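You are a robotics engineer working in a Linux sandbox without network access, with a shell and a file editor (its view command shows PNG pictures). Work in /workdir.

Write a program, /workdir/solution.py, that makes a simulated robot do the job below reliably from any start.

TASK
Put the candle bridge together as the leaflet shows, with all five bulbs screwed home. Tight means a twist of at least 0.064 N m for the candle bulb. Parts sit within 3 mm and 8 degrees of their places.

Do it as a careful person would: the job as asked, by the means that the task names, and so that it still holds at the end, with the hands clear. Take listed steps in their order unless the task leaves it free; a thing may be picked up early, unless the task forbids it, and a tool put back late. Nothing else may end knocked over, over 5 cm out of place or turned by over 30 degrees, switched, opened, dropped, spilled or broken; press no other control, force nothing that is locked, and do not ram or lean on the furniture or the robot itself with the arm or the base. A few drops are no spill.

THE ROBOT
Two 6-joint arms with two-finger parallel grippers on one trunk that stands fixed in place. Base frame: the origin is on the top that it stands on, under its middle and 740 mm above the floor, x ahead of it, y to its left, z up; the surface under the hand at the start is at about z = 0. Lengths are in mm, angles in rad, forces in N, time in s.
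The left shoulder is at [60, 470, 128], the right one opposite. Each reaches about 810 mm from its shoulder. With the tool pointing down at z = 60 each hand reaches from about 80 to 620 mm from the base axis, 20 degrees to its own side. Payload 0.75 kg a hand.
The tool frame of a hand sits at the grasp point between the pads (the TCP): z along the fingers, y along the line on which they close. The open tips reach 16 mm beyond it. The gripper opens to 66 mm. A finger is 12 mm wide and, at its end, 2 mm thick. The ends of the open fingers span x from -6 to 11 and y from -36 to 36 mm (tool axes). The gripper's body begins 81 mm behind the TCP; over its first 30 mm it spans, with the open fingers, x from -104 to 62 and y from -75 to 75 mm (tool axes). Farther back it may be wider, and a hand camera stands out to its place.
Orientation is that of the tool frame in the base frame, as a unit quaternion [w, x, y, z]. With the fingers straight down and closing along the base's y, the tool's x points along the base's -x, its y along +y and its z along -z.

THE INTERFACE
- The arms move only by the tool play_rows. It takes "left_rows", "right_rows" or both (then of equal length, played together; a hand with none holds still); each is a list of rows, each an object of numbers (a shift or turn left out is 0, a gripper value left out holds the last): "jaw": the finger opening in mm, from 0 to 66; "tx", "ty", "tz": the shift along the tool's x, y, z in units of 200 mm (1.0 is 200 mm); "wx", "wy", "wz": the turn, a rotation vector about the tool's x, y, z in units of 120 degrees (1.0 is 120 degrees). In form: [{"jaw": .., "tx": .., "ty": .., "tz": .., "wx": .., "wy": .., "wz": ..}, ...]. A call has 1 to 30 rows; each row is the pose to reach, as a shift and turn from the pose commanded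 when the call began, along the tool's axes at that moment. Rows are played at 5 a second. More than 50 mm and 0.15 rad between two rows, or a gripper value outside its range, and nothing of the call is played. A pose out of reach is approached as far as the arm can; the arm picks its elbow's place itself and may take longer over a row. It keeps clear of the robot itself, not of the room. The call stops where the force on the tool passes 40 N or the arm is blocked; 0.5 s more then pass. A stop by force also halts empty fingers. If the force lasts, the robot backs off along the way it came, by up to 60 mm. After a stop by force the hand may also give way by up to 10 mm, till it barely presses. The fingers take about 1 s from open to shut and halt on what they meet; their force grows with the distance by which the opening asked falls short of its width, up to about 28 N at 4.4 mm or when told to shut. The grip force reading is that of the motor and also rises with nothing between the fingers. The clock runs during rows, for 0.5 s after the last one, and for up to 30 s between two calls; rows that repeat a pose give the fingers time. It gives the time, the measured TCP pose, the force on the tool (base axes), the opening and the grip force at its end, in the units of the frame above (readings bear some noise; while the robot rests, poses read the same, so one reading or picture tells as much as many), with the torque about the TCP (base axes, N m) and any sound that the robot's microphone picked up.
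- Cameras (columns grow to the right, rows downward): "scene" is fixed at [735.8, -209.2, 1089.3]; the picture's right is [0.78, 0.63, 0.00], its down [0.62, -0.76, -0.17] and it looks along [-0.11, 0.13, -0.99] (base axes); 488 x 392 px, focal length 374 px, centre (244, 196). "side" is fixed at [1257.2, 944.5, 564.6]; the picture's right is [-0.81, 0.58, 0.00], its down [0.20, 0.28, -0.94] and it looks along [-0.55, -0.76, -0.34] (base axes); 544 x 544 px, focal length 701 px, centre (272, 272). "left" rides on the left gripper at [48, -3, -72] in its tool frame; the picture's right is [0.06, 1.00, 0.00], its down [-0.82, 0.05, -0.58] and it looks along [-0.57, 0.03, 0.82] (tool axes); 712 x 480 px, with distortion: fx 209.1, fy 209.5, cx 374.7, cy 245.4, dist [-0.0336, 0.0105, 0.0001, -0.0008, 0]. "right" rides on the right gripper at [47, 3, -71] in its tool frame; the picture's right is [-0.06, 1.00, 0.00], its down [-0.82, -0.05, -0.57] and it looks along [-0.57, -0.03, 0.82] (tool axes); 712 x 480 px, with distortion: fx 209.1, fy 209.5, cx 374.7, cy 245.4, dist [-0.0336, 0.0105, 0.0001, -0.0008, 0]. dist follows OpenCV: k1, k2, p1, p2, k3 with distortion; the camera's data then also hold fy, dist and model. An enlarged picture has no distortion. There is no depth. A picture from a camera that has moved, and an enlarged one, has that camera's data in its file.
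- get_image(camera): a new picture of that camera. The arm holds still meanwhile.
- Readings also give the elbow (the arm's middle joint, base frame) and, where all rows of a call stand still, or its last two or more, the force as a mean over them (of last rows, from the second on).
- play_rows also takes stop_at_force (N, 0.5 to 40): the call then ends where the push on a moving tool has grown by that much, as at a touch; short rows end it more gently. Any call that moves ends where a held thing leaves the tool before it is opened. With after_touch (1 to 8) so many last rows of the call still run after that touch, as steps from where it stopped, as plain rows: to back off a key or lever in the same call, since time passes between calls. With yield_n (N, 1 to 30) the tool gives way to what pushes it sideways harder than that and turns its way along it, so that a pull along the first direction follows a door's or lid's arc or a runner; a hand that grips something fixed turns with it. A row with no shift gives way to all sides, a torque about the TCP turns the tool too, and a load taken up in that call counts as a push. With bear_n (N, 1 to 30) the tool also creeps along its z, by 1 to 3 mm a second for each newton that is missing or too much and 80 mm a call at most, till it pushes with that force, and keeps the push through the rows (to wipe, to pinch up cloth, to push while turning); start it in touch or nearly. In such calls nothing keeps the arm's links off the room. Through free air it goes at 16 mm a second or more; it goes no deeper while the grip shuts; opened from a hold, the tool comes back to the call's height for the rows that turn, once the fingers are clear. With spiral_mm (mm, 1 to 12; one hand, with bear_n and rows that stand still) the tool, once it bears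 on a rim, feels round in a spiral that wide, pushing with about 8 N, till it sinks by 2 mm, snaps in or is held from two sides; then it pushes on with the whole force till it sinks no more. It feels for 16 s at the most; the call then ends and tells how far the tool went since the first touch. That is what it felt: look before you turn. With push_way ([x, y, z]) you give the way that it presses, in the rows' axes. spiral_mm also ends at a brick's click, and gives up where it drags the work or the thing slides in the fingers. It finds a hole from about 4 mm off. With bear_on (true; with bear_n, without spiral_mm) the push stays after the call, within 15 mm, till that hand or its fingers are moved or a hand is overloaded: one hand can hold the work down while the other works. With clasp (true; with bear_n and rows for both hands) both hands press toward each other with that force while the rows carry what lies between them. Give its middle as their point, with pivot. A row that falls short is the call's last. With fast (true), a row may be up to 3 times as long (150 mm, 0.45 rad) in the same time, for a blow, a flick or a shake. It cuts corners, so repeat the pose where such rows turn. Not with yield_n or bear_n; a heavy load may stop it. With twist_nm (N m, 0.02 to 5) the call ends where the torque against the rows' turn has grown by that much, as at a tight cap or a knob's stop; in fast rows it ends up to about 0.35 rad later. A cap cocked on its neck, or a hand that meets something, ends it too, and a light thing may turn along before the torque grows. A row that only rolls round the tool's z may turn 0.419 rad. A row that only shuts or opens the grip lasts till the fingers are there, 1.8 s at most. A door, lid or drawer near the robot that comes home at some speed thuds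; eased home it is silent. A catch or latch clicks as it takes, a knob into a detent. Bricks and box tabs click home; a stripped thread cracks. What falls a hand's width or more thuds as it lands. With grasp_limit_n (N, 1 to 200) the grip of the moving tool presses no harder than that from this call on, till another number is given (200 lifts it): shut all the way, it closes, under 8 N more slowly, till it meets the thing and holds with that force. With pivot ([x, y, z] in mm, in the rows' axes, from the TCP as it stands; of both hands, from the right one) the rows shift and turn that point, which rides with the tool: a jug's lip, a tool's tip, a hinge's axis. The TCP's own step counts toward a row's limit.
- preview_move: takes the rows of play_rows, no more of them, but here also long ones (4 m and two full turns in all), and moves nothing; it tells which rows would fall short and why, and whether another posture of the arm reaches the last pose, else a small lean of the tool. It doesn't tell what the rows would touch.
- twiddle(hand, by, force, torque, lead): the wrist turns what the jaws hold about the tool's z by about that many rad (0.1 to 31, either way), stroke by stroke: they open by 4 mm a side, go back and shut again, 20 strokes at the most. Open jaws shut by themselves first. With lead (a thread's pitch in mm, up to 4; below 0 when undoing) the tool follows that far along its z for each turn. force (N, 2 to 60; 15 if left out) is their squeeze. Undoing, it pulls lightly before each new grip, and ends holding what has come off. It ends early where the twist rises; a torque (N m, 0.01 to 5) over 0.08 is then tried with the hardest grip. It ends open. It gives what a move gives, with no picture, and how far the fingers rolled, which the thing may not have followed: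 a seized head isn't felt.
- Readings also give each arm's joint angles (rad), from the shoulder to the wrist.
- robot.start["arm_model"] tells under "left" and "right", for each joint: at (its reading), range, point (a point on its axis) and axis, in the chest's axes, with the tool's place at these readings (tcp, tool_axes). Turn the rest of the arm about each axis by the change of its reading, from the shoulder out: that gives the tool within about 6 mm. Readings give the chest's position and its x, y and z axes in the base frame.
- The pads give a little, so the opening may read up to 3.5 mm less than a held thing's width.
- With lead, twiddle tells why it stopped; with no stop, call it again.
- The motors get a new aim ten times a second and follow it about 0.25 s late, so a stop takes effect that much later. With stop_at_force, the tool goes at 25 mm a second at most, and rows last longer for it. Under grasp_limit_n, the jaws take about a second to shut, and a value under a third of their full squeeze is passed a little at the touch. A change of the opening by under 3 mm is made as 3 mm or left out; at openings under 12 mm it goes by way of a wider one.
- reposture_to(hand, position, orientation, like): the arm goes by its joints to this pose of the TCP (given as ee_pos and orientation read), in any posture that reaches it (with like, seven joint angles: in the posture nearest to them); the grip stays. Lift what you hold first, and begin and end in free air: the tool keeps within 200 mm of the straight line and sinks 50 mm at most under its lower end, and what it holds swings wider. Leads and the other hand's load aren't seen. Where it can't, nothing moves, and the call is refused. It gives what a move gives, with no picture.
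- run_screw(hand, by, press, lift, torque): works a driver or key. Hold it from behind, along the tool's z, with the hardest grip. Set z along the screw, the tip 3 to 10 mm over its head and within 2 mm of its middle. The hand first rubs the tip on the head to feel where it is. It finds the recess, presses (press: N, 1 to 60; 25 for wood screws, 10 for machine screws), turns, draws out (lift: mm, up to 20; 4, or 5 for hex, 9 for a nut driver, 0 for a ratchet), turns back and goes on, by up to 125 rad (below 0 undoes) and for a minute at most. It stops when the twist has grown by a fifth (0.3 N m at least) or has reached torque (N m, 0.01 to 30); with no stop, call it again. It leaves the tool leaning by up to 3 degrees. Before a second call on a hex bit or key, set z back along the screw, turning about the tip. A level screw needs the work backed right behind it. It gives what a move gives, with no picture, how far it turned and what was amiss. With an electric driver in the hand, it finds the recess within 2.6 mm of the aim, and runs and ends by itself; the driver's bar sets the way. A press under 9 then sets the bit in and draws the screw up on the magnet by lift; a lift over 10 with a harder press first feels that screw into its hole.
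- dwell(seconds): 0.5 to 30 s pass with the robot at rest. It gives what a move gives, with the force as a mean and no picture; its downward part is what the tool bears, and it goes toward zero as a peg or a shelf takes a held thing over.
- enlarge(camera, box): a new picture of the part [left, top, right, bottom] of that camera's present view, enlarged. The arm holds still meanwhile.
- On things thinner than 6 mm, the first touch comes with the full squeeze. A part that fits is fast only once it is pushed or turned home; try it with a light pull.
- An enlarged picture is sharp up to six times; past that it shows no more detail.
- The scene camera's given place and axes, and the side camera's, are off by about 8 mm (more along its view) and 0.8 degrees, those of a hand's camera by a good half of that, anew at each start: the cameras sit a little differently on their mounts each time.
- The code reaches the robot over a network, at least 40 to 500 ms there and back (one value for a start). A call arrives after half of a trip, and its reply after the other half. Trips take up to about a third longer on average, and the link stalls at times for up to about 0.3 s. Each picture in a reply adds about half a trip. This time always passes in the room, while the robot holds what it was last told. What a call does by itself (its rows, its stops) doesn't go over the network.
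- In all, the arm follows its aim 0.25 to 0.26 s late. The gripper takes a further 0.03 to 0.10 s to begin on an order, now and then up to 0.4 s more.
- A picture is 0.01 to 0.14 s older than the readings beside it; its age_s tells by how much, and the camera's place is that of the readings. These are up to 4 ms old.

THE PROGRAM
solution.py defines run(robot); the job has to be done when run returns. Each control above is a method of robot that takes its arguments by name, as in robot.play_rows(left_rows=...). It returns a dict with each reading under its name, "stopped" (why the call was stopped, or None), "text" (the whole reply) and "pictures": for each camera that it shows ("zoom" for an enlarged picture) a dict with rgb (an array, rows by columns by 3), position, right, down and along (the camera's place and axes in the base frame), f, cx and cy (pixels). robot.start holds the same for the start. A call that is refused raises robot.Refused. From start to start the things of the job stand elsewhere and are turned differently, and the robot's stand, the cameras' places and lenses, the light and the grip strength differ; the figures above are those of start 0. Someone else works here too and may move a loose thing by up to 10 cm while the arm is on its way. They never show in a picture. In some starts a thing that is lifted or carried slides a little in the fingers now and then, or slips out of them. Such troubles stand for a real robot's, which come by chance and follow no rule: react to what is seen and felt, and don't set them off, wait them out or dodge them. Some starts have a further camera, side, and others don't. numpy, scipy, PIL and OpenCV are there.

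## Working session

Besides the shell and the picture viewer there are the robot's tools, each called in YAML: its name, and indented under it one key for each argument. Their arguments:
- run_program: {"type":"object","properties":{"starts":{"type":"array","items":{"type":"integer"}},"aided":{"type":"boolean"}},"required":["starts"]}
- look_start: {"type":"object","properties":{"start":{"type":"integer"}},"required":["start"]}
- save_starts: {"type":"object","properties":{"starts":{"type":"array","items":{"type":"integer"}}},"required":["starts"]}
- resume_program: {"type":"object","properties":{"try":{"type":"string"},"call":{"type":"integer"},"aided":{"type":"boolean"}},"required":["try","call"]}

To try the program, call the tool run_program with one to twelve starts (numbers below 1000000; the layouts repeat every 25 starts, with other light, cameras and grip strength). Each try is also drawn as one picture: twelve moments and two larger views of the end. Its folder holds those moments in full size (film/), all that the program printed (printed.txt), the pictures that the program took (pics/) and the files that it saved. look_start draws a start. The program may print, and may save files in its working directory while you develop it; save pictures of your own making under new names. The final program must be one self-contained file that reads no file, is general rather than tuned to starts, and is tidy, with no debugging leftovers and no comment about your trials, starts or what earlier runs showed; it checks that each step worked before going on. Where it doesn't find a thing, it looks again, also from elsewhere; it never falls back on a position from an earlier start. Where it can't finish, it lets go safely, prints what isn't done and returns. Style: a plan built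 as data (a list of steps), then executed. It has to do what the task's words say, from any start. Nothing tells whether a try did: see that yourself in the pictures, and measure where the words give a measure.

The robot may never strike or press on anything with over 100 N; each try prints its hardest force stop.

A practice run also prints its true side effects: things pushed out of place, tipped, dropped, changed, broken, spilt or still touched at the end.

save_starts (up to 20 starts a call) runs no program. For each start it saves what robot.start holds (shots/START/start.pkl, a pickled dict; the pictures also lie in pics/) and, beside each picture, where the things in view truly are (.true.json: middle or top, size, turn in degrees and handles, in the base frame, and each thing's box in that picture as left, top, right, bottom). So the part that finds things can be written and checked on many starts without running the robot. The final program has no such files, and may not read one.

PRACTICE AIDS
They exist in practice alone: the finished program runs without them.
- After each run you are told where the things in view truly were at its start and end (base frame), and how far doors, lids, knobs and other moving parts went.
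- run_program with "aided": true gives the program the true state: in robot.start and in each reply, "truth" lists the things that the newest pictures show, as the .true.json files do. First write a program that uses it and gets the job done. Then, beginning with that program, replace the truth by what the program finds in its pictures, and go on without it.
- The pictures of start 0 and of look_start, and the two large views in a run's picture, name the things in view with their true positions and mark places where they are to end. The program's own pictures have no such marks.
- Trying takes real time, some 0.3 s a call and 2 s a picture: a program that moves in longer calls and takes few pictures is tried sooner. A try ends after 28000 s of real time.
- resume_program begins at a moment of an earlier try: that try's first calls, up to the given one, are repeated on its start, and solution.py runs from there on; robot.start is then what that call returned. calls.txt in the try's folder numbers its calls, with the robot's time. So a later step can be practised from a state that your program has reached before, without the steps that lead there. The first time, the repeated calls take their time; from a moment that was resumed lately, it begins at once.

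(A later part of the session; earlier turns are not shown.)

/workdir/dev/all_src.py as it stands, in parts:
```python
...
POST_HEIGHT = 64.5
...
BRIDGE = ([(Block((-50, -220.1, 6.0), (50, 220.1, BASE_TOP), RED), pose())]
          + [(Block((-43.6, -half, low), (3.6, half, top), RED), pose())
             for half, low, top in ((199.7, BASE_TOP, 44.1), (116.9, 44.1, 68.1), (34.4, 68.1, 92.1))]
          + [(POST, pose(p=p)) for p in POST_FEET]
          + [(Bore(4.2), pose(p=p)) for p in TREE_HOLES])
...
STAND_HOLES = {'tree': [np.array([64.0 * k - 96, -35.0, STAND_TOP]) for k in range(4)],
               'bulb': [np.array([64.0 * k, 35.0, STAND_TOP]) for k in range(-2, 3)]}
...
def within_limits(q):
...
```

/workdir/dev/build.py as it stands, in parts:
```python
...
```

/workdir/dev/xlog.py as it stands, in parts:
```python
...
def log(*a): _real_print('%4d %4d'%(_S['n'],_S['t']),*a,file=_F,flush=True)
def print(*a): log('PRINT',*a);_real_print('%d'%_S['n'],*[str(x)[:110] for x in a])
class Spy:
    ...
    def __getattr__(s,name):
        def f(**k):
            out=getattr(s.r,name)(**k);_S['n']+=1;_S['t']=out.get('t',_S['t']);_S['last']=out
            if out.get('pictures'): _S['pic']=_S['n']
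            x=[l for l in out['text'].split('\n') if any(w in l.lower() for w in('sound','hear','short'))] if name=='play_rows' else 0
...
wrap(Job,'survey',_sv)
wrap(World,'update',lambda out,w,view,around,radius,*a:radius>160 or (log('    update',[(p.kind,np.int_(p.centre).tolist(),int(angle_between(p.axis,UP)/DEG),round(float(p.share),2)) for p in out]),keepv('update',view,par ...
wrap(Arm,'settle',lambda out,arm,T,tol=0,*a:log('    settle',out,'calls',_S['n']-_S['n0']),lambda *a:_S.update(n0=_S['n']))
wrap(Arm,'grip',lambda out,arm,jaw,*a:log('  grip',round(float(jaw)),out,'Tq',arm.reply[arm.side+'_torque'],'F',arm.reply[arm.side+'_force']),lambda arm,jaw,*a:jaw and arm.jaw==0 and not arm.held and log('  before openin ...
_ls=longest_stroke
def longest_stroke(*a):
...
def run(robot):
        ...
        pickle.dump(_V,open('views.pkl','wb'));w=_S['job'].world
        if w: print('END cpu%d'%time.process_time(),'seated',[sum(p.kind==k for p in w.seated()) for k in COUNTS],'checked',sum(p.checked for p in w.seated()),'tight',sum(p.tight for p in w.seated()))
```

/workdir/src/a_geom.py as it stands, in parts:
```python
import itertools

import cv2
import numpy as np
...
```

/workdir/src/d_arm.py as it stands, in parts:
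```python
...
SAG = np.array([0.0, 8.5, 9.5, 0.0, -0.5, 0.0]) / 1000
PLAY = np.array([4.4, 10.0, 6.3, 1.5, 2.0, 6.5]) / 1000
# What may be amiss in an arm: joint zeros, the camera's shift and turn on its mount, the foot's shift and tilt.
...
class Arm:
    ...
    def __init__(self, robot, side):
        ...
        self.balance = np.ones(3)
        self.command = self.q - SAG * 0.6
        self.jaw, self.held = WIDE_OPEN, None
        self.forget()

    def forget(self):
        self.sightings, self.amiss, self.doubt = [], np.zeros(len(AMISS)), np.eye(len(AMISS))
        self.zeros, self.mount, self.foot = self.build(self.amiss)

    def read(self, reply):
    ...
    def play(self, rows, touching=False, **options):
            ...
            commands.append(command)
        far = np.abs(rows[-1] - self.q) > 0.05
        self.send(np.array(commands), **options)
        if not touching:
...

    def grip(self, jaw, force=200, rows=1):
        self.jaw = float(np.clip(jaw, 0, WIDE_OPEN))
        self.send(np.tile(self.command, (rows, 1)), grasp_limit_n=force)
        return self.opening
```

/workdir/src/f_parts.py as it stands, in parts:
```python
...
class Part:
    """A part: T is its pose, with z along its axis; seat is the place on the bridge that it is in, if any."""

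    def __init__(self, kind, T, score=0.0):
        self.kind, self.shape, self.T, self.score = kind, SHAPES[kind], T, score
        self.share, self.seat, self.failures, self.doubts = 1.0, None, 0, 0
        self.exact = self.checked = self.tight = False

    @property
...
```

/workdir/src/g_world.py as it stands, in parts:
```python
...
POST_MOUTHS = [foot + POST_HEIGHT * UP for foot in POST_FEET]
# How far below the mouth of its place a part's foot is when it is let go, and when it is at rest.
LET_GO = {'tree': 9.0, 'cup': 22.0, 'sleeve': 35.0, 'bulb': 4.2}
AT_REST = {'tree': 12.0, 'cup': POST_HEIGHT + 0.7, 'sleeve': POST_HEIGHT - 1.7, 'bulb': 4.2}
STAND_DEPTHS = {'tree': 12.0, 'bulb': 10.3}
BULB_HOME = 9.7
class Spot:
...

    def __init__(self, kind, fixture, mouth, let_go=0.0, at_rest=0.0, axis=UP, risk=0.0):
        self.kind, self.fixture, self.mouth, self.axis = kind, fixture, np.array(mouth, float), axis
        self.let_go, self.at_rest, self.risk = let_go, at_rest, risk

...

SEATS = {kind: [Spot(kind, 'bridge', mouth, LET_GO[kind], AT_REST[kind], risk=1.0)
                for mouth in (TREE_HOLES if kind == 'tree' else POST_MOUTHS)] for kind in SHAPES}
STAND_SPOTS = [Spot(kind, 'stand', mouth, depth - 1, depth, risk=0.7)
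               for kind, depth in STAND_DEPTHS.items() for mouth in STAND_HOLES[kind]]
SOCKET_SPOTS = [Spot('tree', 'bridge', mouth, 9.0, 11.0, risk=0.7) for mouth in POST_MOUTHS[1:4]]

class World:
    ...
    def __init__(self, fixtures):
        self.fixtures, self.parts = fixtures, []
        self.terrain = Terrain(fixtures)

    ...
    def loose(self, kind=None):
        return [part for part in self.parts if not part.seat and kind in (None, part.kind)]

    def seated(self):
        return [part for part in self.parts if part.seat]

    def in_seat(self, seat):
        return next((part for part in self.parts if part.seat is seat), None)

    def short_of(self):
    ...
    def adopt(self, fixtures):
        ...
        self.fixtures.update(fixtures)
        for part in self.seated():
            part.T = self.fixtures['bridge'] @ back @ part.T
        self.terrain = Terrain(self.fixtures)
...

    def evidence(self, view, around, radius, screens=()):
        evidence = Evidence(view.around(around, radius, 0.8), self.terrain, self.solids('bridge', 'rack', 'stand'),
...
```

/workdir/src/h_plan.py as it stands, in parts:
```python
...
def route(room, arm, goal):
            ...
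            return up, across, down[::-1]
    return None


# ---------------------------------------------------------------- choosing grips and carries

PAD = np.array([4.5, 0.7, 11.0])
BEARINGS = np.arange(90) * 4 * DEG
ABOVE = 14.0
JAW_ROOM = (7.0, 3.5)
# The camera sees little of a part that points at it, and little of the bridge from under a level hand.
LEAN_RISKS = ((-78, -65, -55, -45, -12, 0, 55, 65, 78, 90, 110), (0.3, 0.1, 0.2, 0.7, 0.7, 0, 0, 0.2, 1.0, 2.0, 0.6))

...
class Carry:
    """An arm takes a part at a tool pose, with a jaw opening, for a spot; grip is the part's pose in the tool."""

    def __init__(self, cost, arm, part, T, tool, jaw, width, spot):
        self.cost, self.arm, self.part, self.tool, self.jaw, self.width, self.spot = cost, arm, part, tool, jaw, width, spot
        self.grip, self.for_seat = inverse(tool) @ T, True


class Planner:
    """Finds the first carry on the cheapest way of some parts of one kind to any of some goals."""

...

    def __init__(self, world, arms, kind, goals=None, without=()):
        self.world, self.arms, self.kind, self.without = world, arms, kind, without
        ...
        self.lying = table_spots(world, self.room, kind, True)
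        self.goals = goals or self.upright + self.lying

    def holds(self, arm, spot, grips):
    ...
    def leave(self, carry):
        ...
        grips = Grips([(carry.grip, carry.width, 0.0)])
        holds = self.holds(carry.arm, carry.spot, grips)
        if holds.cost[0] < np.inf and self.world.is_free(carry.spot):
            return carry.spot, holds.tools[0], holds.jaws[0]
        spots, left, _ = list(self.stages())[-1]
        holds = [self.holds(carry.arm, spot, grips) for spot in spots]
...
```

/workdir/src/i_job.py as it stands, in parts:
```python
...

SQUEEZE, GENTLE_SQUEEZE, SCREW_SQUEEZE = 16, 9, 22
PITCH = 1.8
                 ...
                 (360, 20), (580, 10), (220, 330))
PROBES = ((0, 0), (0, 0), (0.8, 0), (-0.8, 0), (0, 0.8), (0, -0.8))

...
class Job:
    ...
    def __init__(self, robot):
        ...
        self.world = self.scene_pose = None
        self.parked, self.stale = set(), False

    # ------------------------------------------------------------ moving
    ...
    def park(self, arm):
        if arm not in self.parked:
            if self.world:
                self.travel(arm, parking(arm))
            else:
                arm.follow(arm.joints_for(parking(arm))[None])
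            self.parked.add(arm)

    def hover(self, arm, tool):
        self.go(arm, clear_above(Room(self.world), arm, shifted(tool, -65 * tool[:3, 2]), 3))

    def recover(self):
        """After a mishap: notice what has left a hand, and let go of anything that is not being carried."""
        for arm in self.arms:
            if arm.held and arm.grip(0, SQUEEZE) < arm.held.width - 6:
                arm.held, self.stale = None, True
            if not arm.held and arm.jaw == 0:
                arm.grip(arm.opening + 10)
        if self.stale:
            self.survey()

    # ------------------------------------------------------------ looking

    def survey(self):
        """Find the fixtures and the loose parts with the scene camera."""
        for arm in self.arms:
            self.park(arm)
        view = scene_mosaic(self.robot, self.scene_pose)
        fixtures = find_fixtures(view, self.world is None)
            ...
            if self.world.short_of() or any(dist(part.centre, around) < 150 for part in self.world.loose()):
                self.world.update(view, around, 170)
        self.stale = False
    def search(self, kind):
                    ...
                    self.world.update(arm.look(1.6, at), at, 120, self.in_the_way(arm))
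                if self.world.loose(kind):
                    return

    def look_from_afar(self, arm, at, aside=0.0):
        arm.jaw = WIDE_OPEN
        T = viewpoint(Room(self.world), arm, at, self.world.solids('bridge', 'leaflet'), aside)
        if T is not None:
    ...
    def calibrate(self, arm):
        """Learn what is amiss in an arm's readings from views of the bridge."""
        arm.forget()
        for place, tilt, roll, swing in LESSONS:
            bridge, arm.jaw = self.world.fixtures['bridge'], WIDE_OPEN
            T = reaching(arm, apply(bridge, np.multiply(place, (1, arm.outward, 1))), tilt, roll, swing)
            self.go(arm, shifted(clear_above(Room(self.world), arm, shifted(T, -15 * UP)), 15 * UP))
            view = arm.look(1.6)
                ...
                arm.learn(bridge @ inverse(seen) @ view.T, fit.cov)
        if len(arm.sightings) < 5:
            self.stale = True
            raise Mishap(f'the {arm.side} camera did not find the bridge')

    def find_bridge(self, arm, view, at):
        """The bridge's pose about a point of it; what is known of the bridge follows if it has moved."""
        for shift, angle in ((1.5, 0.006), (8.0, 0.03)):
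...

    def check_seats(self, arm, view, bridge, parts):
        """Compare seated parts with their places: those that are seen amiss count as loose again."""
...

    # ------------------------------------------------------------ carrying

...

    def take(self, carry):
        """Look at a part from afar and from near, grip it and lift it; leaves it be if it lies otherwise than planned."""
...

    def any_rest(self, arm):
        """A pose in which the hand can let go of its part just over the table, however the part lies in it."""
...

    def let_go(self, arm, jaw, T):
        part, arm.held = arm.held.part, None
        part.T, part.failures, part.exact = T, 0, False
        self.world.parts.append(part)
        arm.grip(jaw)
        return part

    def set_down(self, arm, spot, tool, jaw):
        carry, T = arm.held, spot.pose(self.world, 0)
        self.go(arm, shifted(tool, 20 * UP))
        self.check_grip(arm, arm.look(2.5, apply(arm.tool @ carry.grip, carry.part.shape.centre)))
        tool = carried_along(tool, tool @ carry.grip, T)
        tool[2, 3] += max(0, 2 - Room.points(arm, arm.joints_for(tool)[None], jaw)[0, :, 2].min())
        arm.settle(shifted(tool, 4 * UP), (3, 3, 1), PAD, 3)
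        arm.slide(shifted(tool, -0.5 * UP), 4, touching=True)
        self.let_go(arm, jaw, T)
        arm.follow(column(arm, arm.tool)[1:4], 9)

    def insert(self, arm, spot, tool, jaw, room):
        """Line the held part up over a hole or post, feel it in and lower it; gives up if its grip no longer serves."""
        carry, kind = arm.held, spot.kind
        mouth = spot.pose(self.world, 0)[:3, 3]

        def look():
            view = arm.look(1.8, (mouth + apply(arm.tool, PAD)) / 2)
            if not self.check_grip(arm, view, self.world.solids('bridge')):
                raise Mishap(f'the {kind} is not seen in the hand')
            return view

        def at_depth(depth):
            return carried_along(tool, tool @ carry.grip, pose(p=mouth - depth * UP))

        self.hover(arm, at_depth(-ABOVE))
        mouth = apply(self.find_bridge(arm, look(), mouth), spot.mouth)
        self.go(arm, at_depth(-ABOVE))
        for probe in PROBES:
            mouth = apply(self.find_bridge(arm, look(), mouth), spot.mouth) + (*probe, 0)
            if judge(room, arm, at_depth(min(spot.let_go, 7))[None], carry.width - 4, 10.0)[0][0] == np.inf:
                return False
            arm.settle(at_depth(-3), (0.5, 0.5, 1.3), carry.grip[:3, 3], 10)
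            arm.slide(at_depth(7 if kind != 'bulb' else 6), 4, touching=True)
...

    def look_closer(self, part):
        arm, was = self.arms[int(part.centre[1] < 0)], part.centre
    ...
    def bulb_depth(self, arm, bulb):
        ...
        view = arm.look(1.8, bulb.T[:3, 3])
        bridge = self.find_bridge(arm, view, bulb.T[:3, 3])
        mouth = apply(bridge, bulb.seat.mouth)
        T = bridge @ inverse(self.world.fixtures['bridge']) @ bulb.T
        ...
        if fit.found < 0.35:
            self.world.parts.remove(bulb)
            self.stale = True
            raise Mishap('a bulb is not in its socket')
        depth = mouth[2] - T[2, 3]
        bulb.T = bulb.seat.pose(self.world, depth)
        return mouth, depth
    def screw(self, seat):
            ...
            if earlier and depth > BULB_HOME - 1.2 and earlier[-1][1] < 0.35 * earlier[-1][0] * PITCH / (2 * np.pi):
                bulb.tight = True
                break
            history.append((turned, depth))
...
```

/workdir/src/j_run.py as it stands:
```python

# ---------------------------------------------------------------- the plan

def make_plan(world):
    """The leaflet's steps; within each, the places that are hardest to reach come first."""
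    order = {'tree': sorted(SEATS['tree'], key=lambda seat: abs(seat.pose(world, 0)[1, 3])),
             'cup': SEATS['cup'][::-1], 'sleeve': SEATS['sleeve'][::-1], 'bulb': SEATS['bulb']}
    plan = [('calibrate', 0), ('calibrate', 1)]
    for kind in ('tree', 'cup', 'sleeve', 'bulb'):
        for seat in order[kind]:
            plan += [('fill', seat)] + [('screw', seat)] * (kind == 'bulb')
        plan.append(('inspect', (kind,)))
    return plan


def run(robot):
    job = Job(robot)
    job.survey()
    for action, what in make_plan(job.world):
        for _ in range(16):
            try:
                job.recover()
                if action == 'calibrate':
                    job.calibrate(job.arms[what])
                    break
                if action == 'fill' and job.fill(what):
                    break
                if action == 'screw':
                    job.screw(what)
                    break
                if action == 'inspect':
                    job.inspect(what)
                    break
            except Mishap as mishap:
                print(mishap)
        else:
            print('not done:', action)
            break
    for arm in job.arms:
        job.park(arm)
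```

View /workdir/start0/pics/000_side.png

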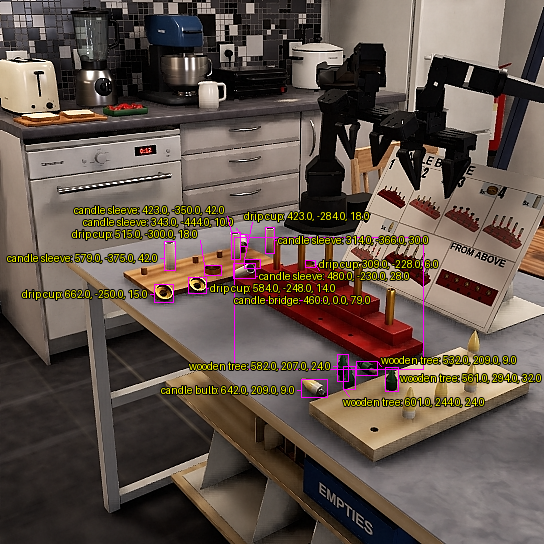

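```bash
cd /workdir; cp -r src src_v1; python3 - <<'EOF'
import re
def sub(path, old, new, count=1):
    s=open(path).read()
    assert old in s, (path, old)
    open(path,'w').write(s.replace(old,new,count))
p='src/d_arm.py'
sub(p,"PLAY = np.array([4.4, 10.0, 6.3, 1.5, 2.0, 6.5]) / 1000","PLAY = np.array([4.6, 11.5, 8.5, 2.5, 3.0, 5.6]) / 1000")
sub(p,"""        self.command = self.q - SAG * 0.6
        self.jaw, self.held = WIDE_OPEN, None
""","""        self.command, self.owed = self.q - SAG * 0.6, np.zeros(3)
        self.jaw, self.held = WIDE_OPEN, None
""")
sub(p,"""        self.sightings, self.amiss, self.doubt = [], np.zeros(len(AMISS)), np.eye(len(AMISS))
""","""        self.sightings, self.amiss, self.doubt = [], np.zeros(len(AMISS)), np.eye(len(AMISS))
        self.calibrated = False
""")
sub(p,"""        far = np.abs(rows[-1] - self.q) > 0.05
""","""        far, self.owed = np.abs(rows[-1] - self.q) > 0.05, np.zeros(3)
""")
sub(p,"""    def grip(self, jaw, force=200, rows=1):
        self.jaw = float(np.clip(jaw, 0, WIDE_OPEN))
        self.send(np.tile(self.command, (rows, 1)), grasp_limit_n=force)
        return self.opening
""","""    def inch(self, by):
        \"\"\"Shift the command alone, so that sliding joints slide on; the waist, being at rest, is led by its play.\"\"\"
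        change = self.joints_for(shifted(self.tool, by)) - self.q
        command, way = self.command + change, np.sign(change[0])
        if abs(change[0]) > 0.0005:
            lead = np.clip(way * (self.command[0] - self.q[0]), PLAY[0], PLAY[0] + 0.003)
            command[0] = self.q[0] + change[0] + way * lead
        self.send(np.linspace(self.command, command, 3)[1:])

    def ease(self, point, goal, way, step, gate, tolerance=0.9):
        \"\"\"Bring a point of the tool to a goal in short steps, or as far as it goes freely; gives the distance left.

        The point is steered onto the straight way by the time that it is as far from the goal as the gate.\"\"\"
        for _ in range(36):
            here = apply(self.tool, point)
            left, behind = (goal - here) @ way, self.owed @ way
            if left < 0.5 or behind > 5.5:
                break
            aside, strain = goal - here - left * way, self.owed - behind * way
            forward = min(left, step) * np.clip(2 - dist(aside) / (tolerance + 0.25 * abs(left - gate)), 0.25, 1)
            wanted = strain + 0.7 * aside
            by = forward * way + wanted * min(1, 4 / (dist(wanted) + 1e-9)) - strain
            self.inch(by)
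            moved = apply(self.tool, point) - here
            self.owed = (self.owed + by - moved) * (0.75 if dist(moved) > 0.5 * dist(by) else 1)
        return (goal - apply(self.tool, point)) @ way

    def relax(self):
        \"\"\"After easing down, take the strain off the joints, so that the hand stays put while its fingers move.\"\"\"
        command = self.command + self.joints_for(shifted(self.tool, 2.5 * UP - self.owed)) - self.q
        command[0], self.owed = self.q[0], np.zeros(3)
        self.send(command[None])

    def grip(self, jaw, force=200):
        self.jaw = float(np.clip(jaw, 0, WIDE_OPEN))
        self.send(self.command[None], grasp_limit_n=force)
        return self.opening

    def spread_fingers(self):
        \"\"\"Have the fingers open wide with the next move, unless they hold something.\"\"\"
        if not self.held:
            self.jaw = WIDE_OPEN
""")
p='src/f_parts.py'
sub(p,'''    """A part: T is its pose, with z along its axis; seat is the place on the bridge that it is in, if any."""''',
'''    """A part: T is its pose, with z along its axis; spot is the place on the bridge that it is in, if any."""''')
sub(p,"""        self.share, self.seat, self.failures, self.doubts = 1.0, None, 0, 0
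        self.exact = self.checked = self.tight = False
""","""        self.share, self.spot, self.failures, self.doubts = 1.0, None, 0, 0
        self.exact = self.seated = self.checked = self.tight = False
""")
p='src/g_world.py'
sub(p,"""LET_GO = {'tree': 9.0, 'cup': 22.0, 'sleeve': 35.0, 'bulb': 4.2}
""","""LET_GO = {'tree': 9.0, 'cup': 22.0, 'sleeve': 35.0, 'bulb': 4.2}
""")
sub(p,"""        self.fixtures, self.parts = fixtures, []
""","""        self.fixtures, self.parts, self.phantoms = fixtures, [], []
""")
sub(p,"""        return [part for part in self.parts if not part.seat and kind in (None, part.kind)]

    def seated(self):
        return [part for part in self.parts if part.seat]

    def in_seat(self, seat):
        return next((part for part in self.parts if part.seat is seat), None)
""","""        return [part for part in self.parts if not part.seated and kind in (None, part.kind)]

    def seated(self, kind=None):
        return [part for part in self.parts if part.seated and kind in (None, part.kind)]

    def aboard(self):
        return [part for part in self.parts if part.spot]

    def in_seat(self, seat):
        return next((part for part in self.seated() if part.spot is seat), None)
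""")
sub(p,"""the seated parts ride with the bridge.\"\"\"""","""the parts on the bridge ride with it.\"\"\"""")
sub(p,"""        for part in self.seated():
            part.T = self.fixtures""","""        for part in self.aboard():
            part.T = self.fixtures""")
s=open(p).read()
a=s.index("    def evidence(self");s=s[:a]+'''    def update(self, view, around, radius, screens=(), phantoms=()):
        """Find anew the parts that a view shows about a point; those that it hides are kept as they were."""
        evidence = Evidence(view.around(around, radius + 45, 0.8), self.terrain, self.solids('bridge', 'rack', 'stand'),
                            self.screens() + list(screens))
        inside = [part for part in self.parts if not part.spot and dist(part.centre[:2], around[:2]) < radius]
        shown = [part for part in inside if evidence.shows(part, [other for other in self.parts if other is not part])]
        kept = [part for part in self.parts if part not in shown]
        evidence.explain(kept)
        homes = [Part(spot.kind, spot.pose(self, spot.at_rest)) for spot in STAND_SPOTS]
        found = evidence.find(around, radius, [part for part in homes if dist(part.centre[:2], around[:2]) < radius])
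        found = [part for part in found
                 if not any(other.kind == part.kind and dist(other.centre, part.centre) < 12 for other in phantoms)]
        for part in found:
            twins = [old for old in self.loose(part.kind) if dist(old.centre, part.centre) < 1.6 * part.shape.r]
            part.failures = max([old.failures for old in twins], default=0)
            kept = [old for old in kept if old not in twins]
        self.parts = kept + found
        for kind, count in COUNTS.items():
            spare = sum(part.kind == kind for part in self.parts) - count
            for part in sorted(self.loose(kind), key=lambda part: part.share + 0.1 * (part in found))[:max(spare, 0)]:
                self.parts.remove(part)
        return [part for part in found if part in self.parts]

    def drop(self, part):
        """Forget a part that is not where it was thought to be."""
        if part in self.parts:
            self.parts.remove(part)
'''
open(p,'w').write(s)
p='src/h_plan.py'
sub(p,"""        self.grip, self.for_seat = inverse(tool) @ T, True
""","""        self.grip, self.seat = inverse(tool) @ T, None
""")
sub(p,'''    """An arm takes a part at a tool pose, with a jaw opening, for a spot; grip is the part's pose in the tool."""''',
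'''    """An arm takes a part at a tool pose to a spot, on its way to a seat if any; grip is its pose in the tool."""''')
sub(p,'''    """Finds the first carry on the cheapest way of some parts of one kind to any of some goals."""''',
'''    """Finds the first carry on the cheapest way of some parts of one kind to a seat, or else to the table."""''')
sub(p,"""    def __init__(self, world, arms, kind, goals=None, without=()):""","""    def __init__(self, world, arms, kind, seat=None, without=()):""")
sub(p,"""        self.goals = goals or self.upright + self.lying
""","""        self.goals = [seat] if seat else [spot for spot in self.upright + self.lying if not spot.fixture]
""")
EOF
cat > /tmp/edit2.py <<'EOF'
def sub(path, old, new, count=1):
    s=open(path).read()
    assert old in s, (path, old)
    open(path,'w').write(s.replace(old,new,count))
def between(path,a,b,new):
    s=open(path).read();i=s.index(a);j=s.index(b,i) if b else len(s)
    open(path,'w').write(s[:i]+new+s[j:])
EOF
cp /tmp/edit2.py dev/ed.py
```

```text
(no output)
```

```bash
cd /workdir; cat > /tmp/e3.py <<'EOF'
exec(open('/workdir/dev/ed.py').read())
p='src/g_world.py'
between(p,"# How far below the mouth of its place","STAND_DEPTHS",'''# How far below the mouth of its place a part's foot is: at the least and as a rule when it is let go, and at rest.
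DEPTHS = {'tree': (4.5, 9.0, 12.0), 'cup': (6.0, 22.0, POST_HEIGHT + 0.7), 'sleeve': (10.0, 35.0, POST_HEIGHT - 1.7),
          'bulb': (2.3, 4.2, 4.2)}
''')
sub(p,"""mouth, let_go=0.0, at_rest=0.0, axis=UP, risk=0.0):""","""mouth, depths=(0.0, 0.0, 0.0), axis=UP, risk=0.0):""")
sub(p,"self.let_go, self.at_rest, self.risk = let_go, at_rest, risk","(self.enough, self.let_go, self.at_rest), self.risk = depths, risk")
sub(p,"mouth, LET_GO[kind], AT_REST[kind], risk=1.0)","mouth, DEPTHS[kind], risk=1.0)")
sub(p,"""STAND_SPOTS = [Spot(kind, 'stand', mouth, depth - 1, depth, risk=0.7)
               for kind, depth in STAND_DEPTHS.items() for mouth in STAND_HOLES[kind]]""",
"""STAND_SPOTS = [Spot(kind, 'stand', mouth, (depth,) * 3) for kind, depth in STAND_DEPTHS.items() for mouth in STAND_HOLES[kind]]""")
sub(p,"mouth, 9.0, 11.0, risk=0.7)","mouth, (7.0, 9.0, 11.0), risk=0.7)")
p='src/h_plan.py'
sub(p,"""        holds = self.holds(carry.arm, carry.spot, grips)
        if holds.cost[0] < np.inf and self.world.is_free(carry.spot):
            return carry.spot, holds.tools[0], holds.jaws[0]
""","""        if carry.spot and self.world.is_free(carry.spot):
            holds = self.holds(carry.arm, carry.spot, grips)
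            if holds.cost[0] < np.inf:
                return carry.spot, holds.tools[0], holds.jaws[0]
""")
sub(p,"self.grip, self.seat = inverse(tool) @ T, None","self.grip, self.seat, self.failures = inverse(tool) @ T, None, 0")
p='src/i_job.py'
between(p,"SQUEEZE, GENTLE","PITCH","""SQUEEZES, GENTLE_SQUEEZE, SCREW_SQUEEZE = {'tree': 22, 'cup': 16, 'sleeve': 16, 'bulb': 18}, 9, 22
""")
sub(p,"PROBES = ((0, 0), (0, 0), (0.8, 0), (-0.8, 0), (0, 0.8), (0, -0.8))",
"""# Where to try next when a part does not go in: along the camera's bearing, and across it.
PROBES = ((0, 0), (0, 0), (1.2, 0), (-1.2, 0), (0, 1.0), (0, -1.0))""")
between(p,"    def recover(self):","    # ------------------------------------------------------------ looking",'''    def recover(self):
        """After a mishap: notice what has left a hand, and let go of anything that is not being carried."""
        for arm in self.arms:
            if arm.held and arm.grip(0, arm.held.squeeze) < arm.held.width - 6:
                arm.held, self.stale = None, True
            if not arm.held and arm.jaw == 0:
                arm.grip(arm.opening + 10)

    def withdraw(self):
        """Lay down what a hand holds, and take both hands away."""
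        for arm in self.arms:
            if arm.held:
                arm.held.seat = arm.held.spot = None
                self.put(arm)
            self.park(arm)

''')
sub(p,"""        if self.world:
            self.world.adopt({name: T for name, T in fixtures.items() if apart(T, self.world.fixtures[name]) > 4})
        else:
            self.world, self.scene_pose = World(fixtures), view.T
        for name in ('rack', 'stand'):
            self.world.update(view, fixtures[name][:3, 3] - (40, 0, 0), 250)
""","""        if self.world:
            moved = {name: T for name, T in fixtures.items() if apart(T, self.world.fixtures[name]) > 5}
            self.world.adopt(moved)
            for arm in self.arms if 'bridge' in moved else ():
                arm.calibrated = False
        else:
            self.world, self.scene_pose = World(fixtures), view.T
        for name in ('rack', 'stand'):
            self.world.update(view, fixtures[name][:3, 3] - (40, 0, 0), 250, phantoms=self.world.phantoms)
""")
sub(p,"self.world.update(view, around, 170)","self.world.update(view, around, 170, phantoms=self.world.phantoms)")
sub(p,"""                if self.world.loose(kind):
                    return

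""","""                if self.world.loose(kind):
                    return
        self.world.phantoms.clear()

""")
sub(p,"""        arm.jaw = WIDE_OPEN
        T = viewpoint""","""        arm.spread_fingers()
        T = viewpoint""")
sub(p,"""        arm.forget()
        for place, tilt, roll, swing in LESSONS:
            bridge, arm.jaw = self.world.fixtures['bridge'], WIDE_OPEN
""","""        arm.forget()
        arm.spread_fingers()
        bridge = self.world.fixtures['bridge']
        for place, tilt, roll, swing in LESSONS:
""")
sub(p,"""        if len(arm.sightings) < 5:
            self.stale = True
""","""        arm.calibrated = len(arm.sightings) >= 5
        if not arm.calibrated:
            self.stale = True
""")
sub(p,"""        self.stale = True
        raise Mishap('the bridge is not where it was')
""","""        return None

    def need_bridge(self, arm, view, at):
        T = self.find_bridge(arm, view, at)
        if T is None:
            self.stale, arm.calibrated = True, False
            raise Mishap('the bridge is not where it was')
        return T
""")
sub(p,"""what is known of the bridge follows if it has moved.\"\"\"""","""what is known of it follows if it has moved.\"\"\"""")
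sub(p,"""The bridge's pose about a point of it;""","""The bridge's pose about a point of it, if it is seen;""")
between(p,"    def check_seats(self","    # ------------------------------------------------------------ carrying",'''    def check_seats(self, arm, view, parts):
        """Compare parts on the bridge with their places; one that is seen to sit badly counts as loose again."""
        bridge = self.find_bridge(arm, view, parts[0].centre)
        for part in parts if bridge is not None else ():
            others = [other.solid for other in self.world.parts if other is not part and dist(other.centre, part.centre) < 130]
            change = bridge @ inverse(self.world.fixtures['bridge'])
            due, screens = change @ part.T, self.in_the_way(arm) + others + placed(BRIDGE, bridge)
            T, fit = self.fit_part(view, part.shape, due, spread_of((0.8, 0.8, 1.2), 0.025), screens)
            if fit.count >= 25:
                part.checked = fit.found > 0.4 and dist(T[:3, 3], due[:3, 3]) < 2.8 and angle_between(T[:3, 2], UP) < 7 * DEG
                part.doubts = 0 if part.checked else part.doubts + 1
            if not part.seated and fit.found > 0.4:
                part.T, part.exact = inverse(change) @ T, True

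    def inspect(self, kind):
        """Look at every seated part of a kind that has not been seen in its place."""
        for aside, part in itertools.product((0.0, 1.6, -1.6, 3.1), self.world.seated(kind)):
            at = part.centre + (0.6 * part.shape.r + 5) * directions(np.pi / 2, np.pi + aside)
            arm = self.arms[int(part.centre[1] < 0)]
            if not part.checked and self.look_from_afar(arm, at, aside):
                unchecked = [other for other in self.world.seated(kind) if other is not part and not other.checked]
                self.check_seats(arm, arm.look(1.8, part.centre), [part] + unchecked)
        for part in self.world.seated(kind):
            if not part.checked and part.doubts >= 2:
                self.world.drop(part)
                self.stale = True
            part.checked = True

''')
between(p,"    def take(self","    def any_rest",'''    def find_again(self, arm, part):
        """The part that a hovering hand sees where one was thought to be."""
        view, was = arm.look(2, part.centre), part.centre
        if part.spot:
            self.find_bridge(arm, view, was)
        if (part.exact or part.spot) and self.pinpoint(arm, view, part):
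            return part
        if part.spot:
            self.world.drop(part)
        self.world.update(view, was, 70, self.in_the_way(arm))
        found = min(self.world.loose(part.kind), key=lambda other: dist(other.centre, was), default=None)
        if not found or dist(found.centre, was) > 25:
            self.world.phantoms.append(part)
            self.stale = True
            raise Mishap(f'a {part.kind} is not where it was')
        self.pinpoint(arm, view, found)
        return found

    def take(self, carry):
        """Look at a part from afar and from near, grip it and lift it; leaves it be if it lies otherwise than planned."""
        arm = carry.arm
        arm.spread_fingers()
        self.hover(arm, carry.tool)
        part = self.find_again(arm, carry.part)
        part.failures += 0.3
        if not self.follow_part(carry, part):
            return
        arm.jaw = float(carry.jaw)
        self.go(arm, arm.tool_at(column(arm, carry.tool)[4]))
        if not (self.pinpoint(arm, arm.look(3, part.centre), part) and self.follow_part(carry, part)):
            part.failures += 0.7
            return
        arm.jaw, start, goal = float(carry.jaw), raised(carry.tool, 22), apply(carry.tool, PAD)
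        part.failures, part.exact = part.failures + 2, False
        arm.slide(start, 8)
        if arm.ease(PAD, goal, unit(goal - apply(start, PAD)), 5, 8, 1.2) > 3.5:
            raise Mishap(f'the fingers do not get round a {part.kind}')
        arm.relax()
        opening = arm.grip(0, carry.squeeze)
        if not -5 < opening - carry.width < 1.5:
            raise Mishap(f'the grip on a {part.kind} reads {opening} mm')
        carry.grip, arm.held = inverse(arm.tool) @ carry.tool @ carry.grip, carry
        self.world.drop(part)
        arm.follow(column(arm, arm.tool)[1:4], 9)
        self.check_grip(arm, arm.look(2.5, apply(arm.tool @ carry.grip, part.shape.centre)))

    def put(self, arm):
        """Bring the held part to its spot, or to the best one that its true grip allows."""
        carry = arm.held
        carry.failures += 1
        if carry.failures > 3:
            carry.seat = carry.spot = None
        planner = Planner(self.world, self.arms, carry.part.kind, carry.seat)
        spot, tool, jaw = planner.leave(carry) or self.any_rest(arm)
        if not spot.fixture:
            self.set_down(arm, spot, tool, jaw)
        elif self.insert(arm, spot, tool, jaw, planner.room):
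            part = self.let_go(arm, jaw, spot.pose(self.world, spot.at_rest))
            part.spot, part.seated = spot, spot is carry.seat
            arm.follow(column(arm, arm.tool)[1:6], 14)
            self.check_seats(arm, arm.look(1.8, part.centre), [part])

''')
between(p,"    def let_go(self","    def look_closer",'''    def let_go(self, arm, jaw, T):
        arm.relax()
        part, arm.held = Part(arm.held.part.kind, T), None
        self.world.parts.append(part)
        arm.grip(jaw)
        return part

    def set_down(self, arm, spot, tool, jaw):
        """Lower the held part onto the table and let go."""
        carry, T = arm.held, spot.pose(self.world, 0)
        self.go(arm, shifted(tool, 25 * UP))
        self.check_grip(arm, arm.look(2.5, apply(arm.tool @ carry.grip, carry.part.shape.centre)))
        tool = carried_along(tool, tool @ carry.grip, T)
        tool[2, 3] += max(0, 2 - Room.points(arm, arm.joints_for(tool)[None], jaw)[0, :, 2].min())
        arm.slide(shifted(tool, 10 * UP), 6)
        arm.ease(PAD, apply(tool, PAD) - 1.5 * UP, -UP, 3, 0, 3)
        self.let_go(arm, jaw, T)
        arm.follow(column(arm, arm.tool)[1:4], 9)

    def insert(self, arm, spot, tool, jaw, room):
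        """Line the held part up over a hole or post, feel it in and lower it; gives up if its grip no longer serves."""
        carry, kind = arm.held, spot.kind
        mouth = spot.pose(self.world, 0)[:3, 3]

        def look():
            view = arm.look(1.8, (mouth + apply(arm.tool, PAD)) / 2)
            if not self.check_grip(arm, view, self.world.solids('bridge')):
                raise Mishap(f'the {kind} is not seen in the hand')
            return view

        def at_depth(depth):
            return carried_along(tool, tool @ carry.grip, pose(p=mouth - depth * UP))

        def depth_now():
            return mouth[2] - (arm.tool @ carry.grip)[2, 3]

        def deepest():
            depths = np.linspace(spot.let_go, spot.at_rest + (1 if kind in STAND_HOLES else -4), 10)
            way = arm.joints_for(np.array([at_depth(depth) for depth in depths]))
            roomy = (room.cost(arm, way, jaw) < 0.5) & within_limits(way)
            return depths[max(np.argmin(np.r_[roomy, False]) - 1, 0)]

        self.hover(arm, at_depth(-ABOVE))
        mouth = apply(self.need_bridge(arm, look(), mouth), spot.mouth)
        self.go(arm, at_depth(-ABOVE - 2))
        for probe in PROBES:
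            mouth = apply(self.need_bridge(arm, look(), mouth), spot.mouth)
            mouth += rot_z(np.arctan2(*(mouth - arm.camera[:3, 3])[1::-1])) @ (*probe, 0)
            if judge(room, arm, at_depth(min(spot.let_go, 7))[None], carry.width - 4, 10.0)[0][0] == np.inf:
                return False
            arm.slide(at_depth(-9), 4)
            arm.ease(carry.grip[:3, 3], mouth - 5 * UP, -UP, 2, 5)
            look()
            if depth_now() > 2.2:
                height, depth = apply(inverse(carry.grip), PAD)[2], deepest()
                if kind != 'bulb':
                    arm.ease(apply(carry.grip, height * UP), mouth + (height - depth) * UP, -UP, 2 + depth / 8, 0, 1.5)
                if depth_now() > spot.enough:
                    return True
            arm.slide(shifted(arm.tool, (depth_now() + 8) * UP), 8)
            arm.slide(at_depth(-ABOVE - 10), 8)
            arm.slide(at_depth(-ABOVE - 2), 8)
        raise Mishap(f'the {kind} does not go in')

    def plan_carry(self, seat):
        """The next carry towards filling a seat: of a part for it, or of one that is in the way."""
        world, parts = self.world, self.world.loose(seat.kind)
        carry = Planner(world, self.arms, seat.kind, seat).first_carry(parts) if world.is_free(seat) else None
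        if carry:
            carry.seat = seat
            return carry
        marks = [part.centre for part in parts] + [seat.pose(world, 0)[:3, 3]]
        gaps = {other: min(dist(other.centre, mark) or np.inf for mark in marks) for other in world.loose()}
        for other in sorted(gaps, key=gaps.get)[:4]:
            if not carry and gaps[other] < 120 and Planner(world, self.arms, seat.kind, seat, [other]).first_carry(parts):
                carry = Planner(world, self.arms, other.kind).first_carry([other])
        return carry

    def fill(self, seat):
        """One move towards filling a seat."""
        for arm in self.arms:
            if arm.held:
                return self.put(arm)
        if not self.world.loose(seat.kind):
            self.survey()
        if not self.world.loose(seat.kind):
            self.search(seat.kind)
        carry = self.plan_carry(seat)
        if not carry:
            for part in self.world.loose(seat.kind):
                self.look_closer(part)
            raise Mishap(f'no {seat.kind} can be taken')
        return self.take(carry)

''')
sub(p,"""        bridge = self.find_bridge(arm, view, bulb.T[:3, 3])
        mouth = apply(bridge, bulb.seat.mouth)""","""        bridge = self.need_bridge(arm, view, bulb.T[:3, 3])
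        mouth = apply(bridge, bulb.spot.mouth)""")
sub(p,"""            self.world.parts.remove(bulb)
""","""            self.world.drop(bulb)
""")
sub(p,"bulb.T = bulb.seat.pose(","bulb.T = bulb.spot.pose(")
sub(p,"                bulb.tight = True\n","                bulb.tight = bulb.checked = True\n")
sub(p,"""        self.parked, self.stale = set(), False
""","""        self.parked, self.stale = set(), True
""")
s=open(p).read()
s+='''
    # ------------------------------------------------------------ what is done

    def is_surveyed(self):
        return not self.stale

    @staticmethod
    def is_calibrated(arm):
        return arm.calibrated

    def is_filled(self, seat):
        return bool(self.world and self.world.in_seat(seat))

    def is_tight(self, seat):
        return self.is_filled(seat) and self.world.in_seat(seat).tight

    def is_inspected(self, kind):
        return all(self.is_filled(seat) and self.world.in_seat(seat).checked for seat in SEATS[kind])

    def is_withdrawn(self):
        return all(arm in self.parked and not arm.held for arm in self.arms)
'''
open(p,'w').write(s)
p='src/h_plan.py'
sub(p,"""self.grip, self.seat, self.failures = inverse(tool) @ T, None, 0
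""","""self.grip, self.seat, self.failures = inverse(tool) @ T, None, 0
        self.squeeze = GENTLE_SQUEEZE if width > 40 else SQUEEZES[part.kind]
""")
sub(p,"""JAW_ROOM = (7.0, 3.5)
""","""JAW_ROOM = (7.0, 3.5)
SQUEEZES, GENTLE_SQUEEZE, SCREW_SQUEEZE = {'tree': 22, 'cup': 16, 'sleeve': 16, 'bulb': 18}, 9, 22
""")
sub('src/i_job.py',"""SQUEEZES, GENTLE_SQUEEZE, SCREW_SQUEEZE = {'tree': 22, 'cup': 16, 'sleeve': 16, 'bulb': 18}, 9, 22
""","")
open('src/j_run.py','w').write('''

# ---------------------------------------------------------------- the plan

# The leaflet's order of the kinds; within a kind, the places that are hardest to reach come first.
ORDER = {'tree': (1, 2, 0, 3), 'cup': (4, 3, 2, 1, 0), 'sleeve': (4, 3, 2, 1, 0), 'bulb': (0, 1, 2, 3, 4)}
Step = namedtuple('Step', 'words action is_done subject tries')


def make_plan(job):
    plan = [Step('find the bridge and the parts', job.survey, job.is_surveyed, (), 20)]
    plan += [Step(f'line the {arm.side} arm up with the bridge', job.calibrate, job.is_calibrated, (arm,), 6)
             for arm in job.arms]
    for kind, places in ORDER.items():
        for place in places:
            seat = SEATS[kind][place]
            plan.append(Step(f'put a {kind} in place {place + 1}', job.fill, job.is_filled, (seat,), 30))
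            if kind == 'bulb':
                plan.append(Step(f'screw bulb {place + 1} home', job.screw, job.is_tight, (seat,), 6))
        plan.append(Step(f'check the {kind}s', job.inspect, job.is_inspected, (kind,), 6))
    return plan + [Step('take the hands away', job.withdraw, job.is_withdrawn, (), 5)]


def unfinished(plan):
    return [step for step in plan if not step.is_done(*step.subject)]


def execute(job, plan):
    """Work on the first step that is not done, until all are done or one has had all its tries."""
    tried, shaken = Counter(), False
    while (left := unfinished(plan)) and tried[left[0]] < left[0].tries:
        step = left[0]
        tried[step] += 1
        try:
            if shaken:
                job.recover()
            else:
                step.action(*step.subject)
            shaken = False
        except (Mishap, job.robot.Refused) as mishap:
            print(f'Trouble while trying to {step.words}: {mishap}')
            shaken = True


def run(robot):
    job = Job(robot)
    plan = make_plan(job)
    execute(job, plan)
    execute(job, plan[-1:])
    for step in unfinished(plan):
        print('Not done:', step.words)
''')
sub('src/a_geom.py',"import itertools\n","import itertools\nfrom collections import Counter, namedtuple\n")
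EOF
python3 /tmp/e3.py; grep -n "\.seat\b" src/*.py; grep -n "evidence(" src/*.py dev/*.py | head
```

```text
src/h_plan.py:236:        self.grip, self.seat, self.failures = inverse(tool) @ T, None, 0
src/i_job.py:79:                arm.held.seat = arm.held.spot = None
src/i_job.py:302:            carry.seat = carry.spot = None
src/i_job.py:303:        planner = Planner(self.world, self.arms, carry.part.kind, carry.seat)
src/i_job.py:309:            part.spot, part.seated = spot, spot is carry.seat
src/i_job.py:391:            carry.seat = seat
dev/all_src.py:1356:    def evidence(self, view, around, radius, screens=()):
dev/all_src.py:1364:        evidence = self.evidence(view, around, radius + 45, screens)
```

```bash
cd /workdir; cat > /tmp/e4.py <<'EOF'
exec(open('/workdir/dev/ed.py').read())
p='src/j_run.py'
sub(p,"""    plan = [Step('find the bridge and the parts', job.survey, job.is_surveyed, (), 20)]
""","""    plan = [Step('get over a mishap', job.recover, job.is_steady, (), 100),
            Step('find the bridge and the parts', job.survey, job.is_surveyed, (), 20)]
""")
between(p,"    tried, shaken = Counter()","def run(robot)",'''    tried = Counter()
    while (left := unfinished(plan)) and tried[left[0]] < left[0].tries:
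        step = left[0]
        tried[step] += 1
        try:
            step.action(*step.subject)
        except (Mishap, job.robot.Refused) as mishap:
            print(f'Trouble while trying to {step.words}: {mishap}')
            job.shaken = True


''')
sub(p,"execute(job, plan[-1:])","execute(job, [plan[0], plan[-1]])")
p='src/i_job.py'
sub(p,"self.parked, self.stale = set(), True","self.parked, self.stale, self.shaken = set(), True, False")
sub(p,"""                arm.grip(arm.opening + 10)
""","""                arm.grip(arm.opening + 10)
        self.shaken = False
""")
sub(p,"""    def is_surveyed(self):""","""    def is_steady(self):
        return not self.shaken

    def is_surveyed(self):""")
p='dev/xlog.py'
sub(p,"wrap(World,'update',lambda out,w,view,around,radius,*a:","wrap(World,'update',lambda out,w,view,around,radius,*a,**k:")
sub(p,"_ls=longest_stroke","""def _e0(arm,point,goal,way,step,gate,*a): _S.update(E=[],eg=(point,goal,way))
def _e1(arm,by):
    if 'eg' in _S and _S['eg']:
        point,goal,way=_S['eg'];d=goal-apply(arm.tool,point);_S['E'].append('%.1f/%.1f'%(d@way,dist(d-way*(d@way))))
def _e2(out,arm,point,goal,way,*a):
    log('    ease',' '.join(_S['E']),'miss',apply(arm.tool,point)-goal,'owed',arm.owed,'F',arm.reply[arm.side+'_force']);_S['eg']=None
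wrap(Arm,'ease',_e2,_e0);wrap(Arm,'inch',lambda out,arm,by:_e1(arm,by))
wrap(Job,'check_seats',lambda out,job,arm,view,parts:log('  seats',[(p.kind,p.checked,p.doubts) for p in parts]))
_ls=longest_stroke""")
sub(p,"""        if w: print(""","""        if w: print(""")
EOF
python3 /tmp/e4.py; cd dev; python3 build.py xlog.py; cat s1.py | head -30; cat q2.py | head -60
```

```text
2402 lines
from lib import *
def load(st):
    f=sorted(glob.glob(f'/workdir/runs/*_start{st}/mosaic.pkl'))[-1];d=pickle.load(open(f,'rb'))
    v=view_of(d['big']);v.balance=grey_balance(v);return v,d['truth']
def bridge_truth(truth):
    t=[t for t in truth if t['name']=='candle bridge'][0];return pose(rot_z((t['yaw']-90)*DEG),(t['centre'][0],t['centre'][1],0))
def calibrated(st):
    v,truth=load(st);Tb=bridge_truth(truth);B=placed(BRIDGE,Tb)
    for sh,sp in ((3,spread_of(8,.015)),(1,spread_of(5,.006))):
        c=v.around(Tb[:3,3]+[0,0,50],270);c=c.shrunk(sh);f=fit_edges([c],B,v.eye.copy(),sp,search=sh>1,coarse=1);v.T=inverse(f.moved(pose()))@v.T
    return v,truth,Tb,f
def ortho(v,z,x=(0,800),y=(-620,620),s=.75):
    Y,X=np.meshgrid(np.arange(y[0],y[1],1/s),np.arange(x[0],x[1],1/s));uv=v.project(np.stack([X,Y,X*0+z],-1)).astype(np.float32)
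    im=np.clip(cv2.remap(cv2.GaussianBlur(v.rgb,(0,0),.7),uv,None,cv2.INTER_LINEAR),0,255).astype(np.uint8)
    for a in range(0,800,100):
        for b in range(-600,700,100): cv2.circle(im,(int((b-y[0])*s),int((a-x[0])*s)),2,(0,255,255),-1)
    return im
if __name__=='__main__':
    ims=[]
    for st in map(int,sys.argv[1:]):
        v,truth,Tb,f=calibrated(st);print(st,v.balance,f.found,f.count,v.eye);ims.append(ortho(v,0))
    sheet(ims,2)
from lib import *
worlds=pickle.load(open('worlds.pkl','rb'))
class Fake: pass
def setup(st):
    r=Fake();r.start=pickle.load(open(f'/workdir/shots/{st}/start.pkl','rb'))
    F,P=worlds[st];w=World(dict(F));w.parts=[Part(k,T) for k,T,s in P]
    return w,[Arm(r,'left'),Arm(r,'right')]
def gname(m):
    G=m.grip
    if abs(G[1,2])>.7: return 'ends'
    lean=np.degrees(np.arctan2(-G[0,2],-G[2,2]));return 'h%d/%d%s'%(apply(inverse(G),PAD)[2]+.5,round(lean),'r%d'%np.degrees(np.arcsin(m.tool[2,1])) if abs(m.tool[2,1])>.05 else '')
if __name__=='__main__':
  for st in map(int,sys.argv[1:]):
    w,arms=setup(st);t=time.time();n=0
    for kind in COUNTS:
        seats=sorted(SEATS[kind],key=lambda s:abs(s.pose(w,0)[1,3])) if kind=='tree' else SEATS[kind] if kind=='bulb' else SEATS[kind][::-1];out=kind+': ';costs=[0]
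        for seat in seats:
            for k in range(5):
                if w.in_seat(seat) or not w.loose(kind): break
                m=Planner(w,arms,kind,[seat]).first_carry(w.loose(kind))
                if not m:
                    out+=' NONE'+str([(p.centre.round(),round(np.degrees(np.arccos(p.axis[2])))) for p in w.loose(kind)]);break
                n+=1;costs.append(m.cost);out+=' %s%d:%s>%s(%.1f)'%(m.arm.side[0],round(np.degrees(np.arccos(m.part.axis[2]))),gname(m),'S%d'%SEATS[kind].index(seat) if m.spot is seat else (m.spot.fixture or 'table')+str(np.int_(m.spot.mouth[:2])),m.cost)
                m.part.T=m.spot.pose(w,m.spot.at_rest);m.part.seat=seat if m.spot is seat else None
            out+=' |'
        print(out) if len(sys.argv)<6 or 'NONE' in out or max(costs)>9 else 0
    print('== start',st,'carries',n,'%.1fs'%(time.time()-t))
```

```bash
cd /workdir; cat > /tmp/e5.py <<'EOF'
exec(open('/workdir/dev/ed.py').read())
p='dev/xlog.py'
sub(p,"def print(*a): log('PRINT',*a);","class Abort(Exception): pass\nMAXT,MAXM=3200,9\ndef print(*a): _S['m']=_S.get('m',0)+1;log('PRINT',*a);")
sub(p,"        def f(**k):\n","        def f(**k):\n            if _S['t']>MAXT or _S.get('m',0)>MAXM: raise Abort()\n")
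sub(p,"str(x)[:110]","str(x).replace('Trouble while trying to','!')[:130]")
EOF
python3 /tmp/e5.py; cd dev; python3 build.py xlog.py
```

```text
2405 lines
```

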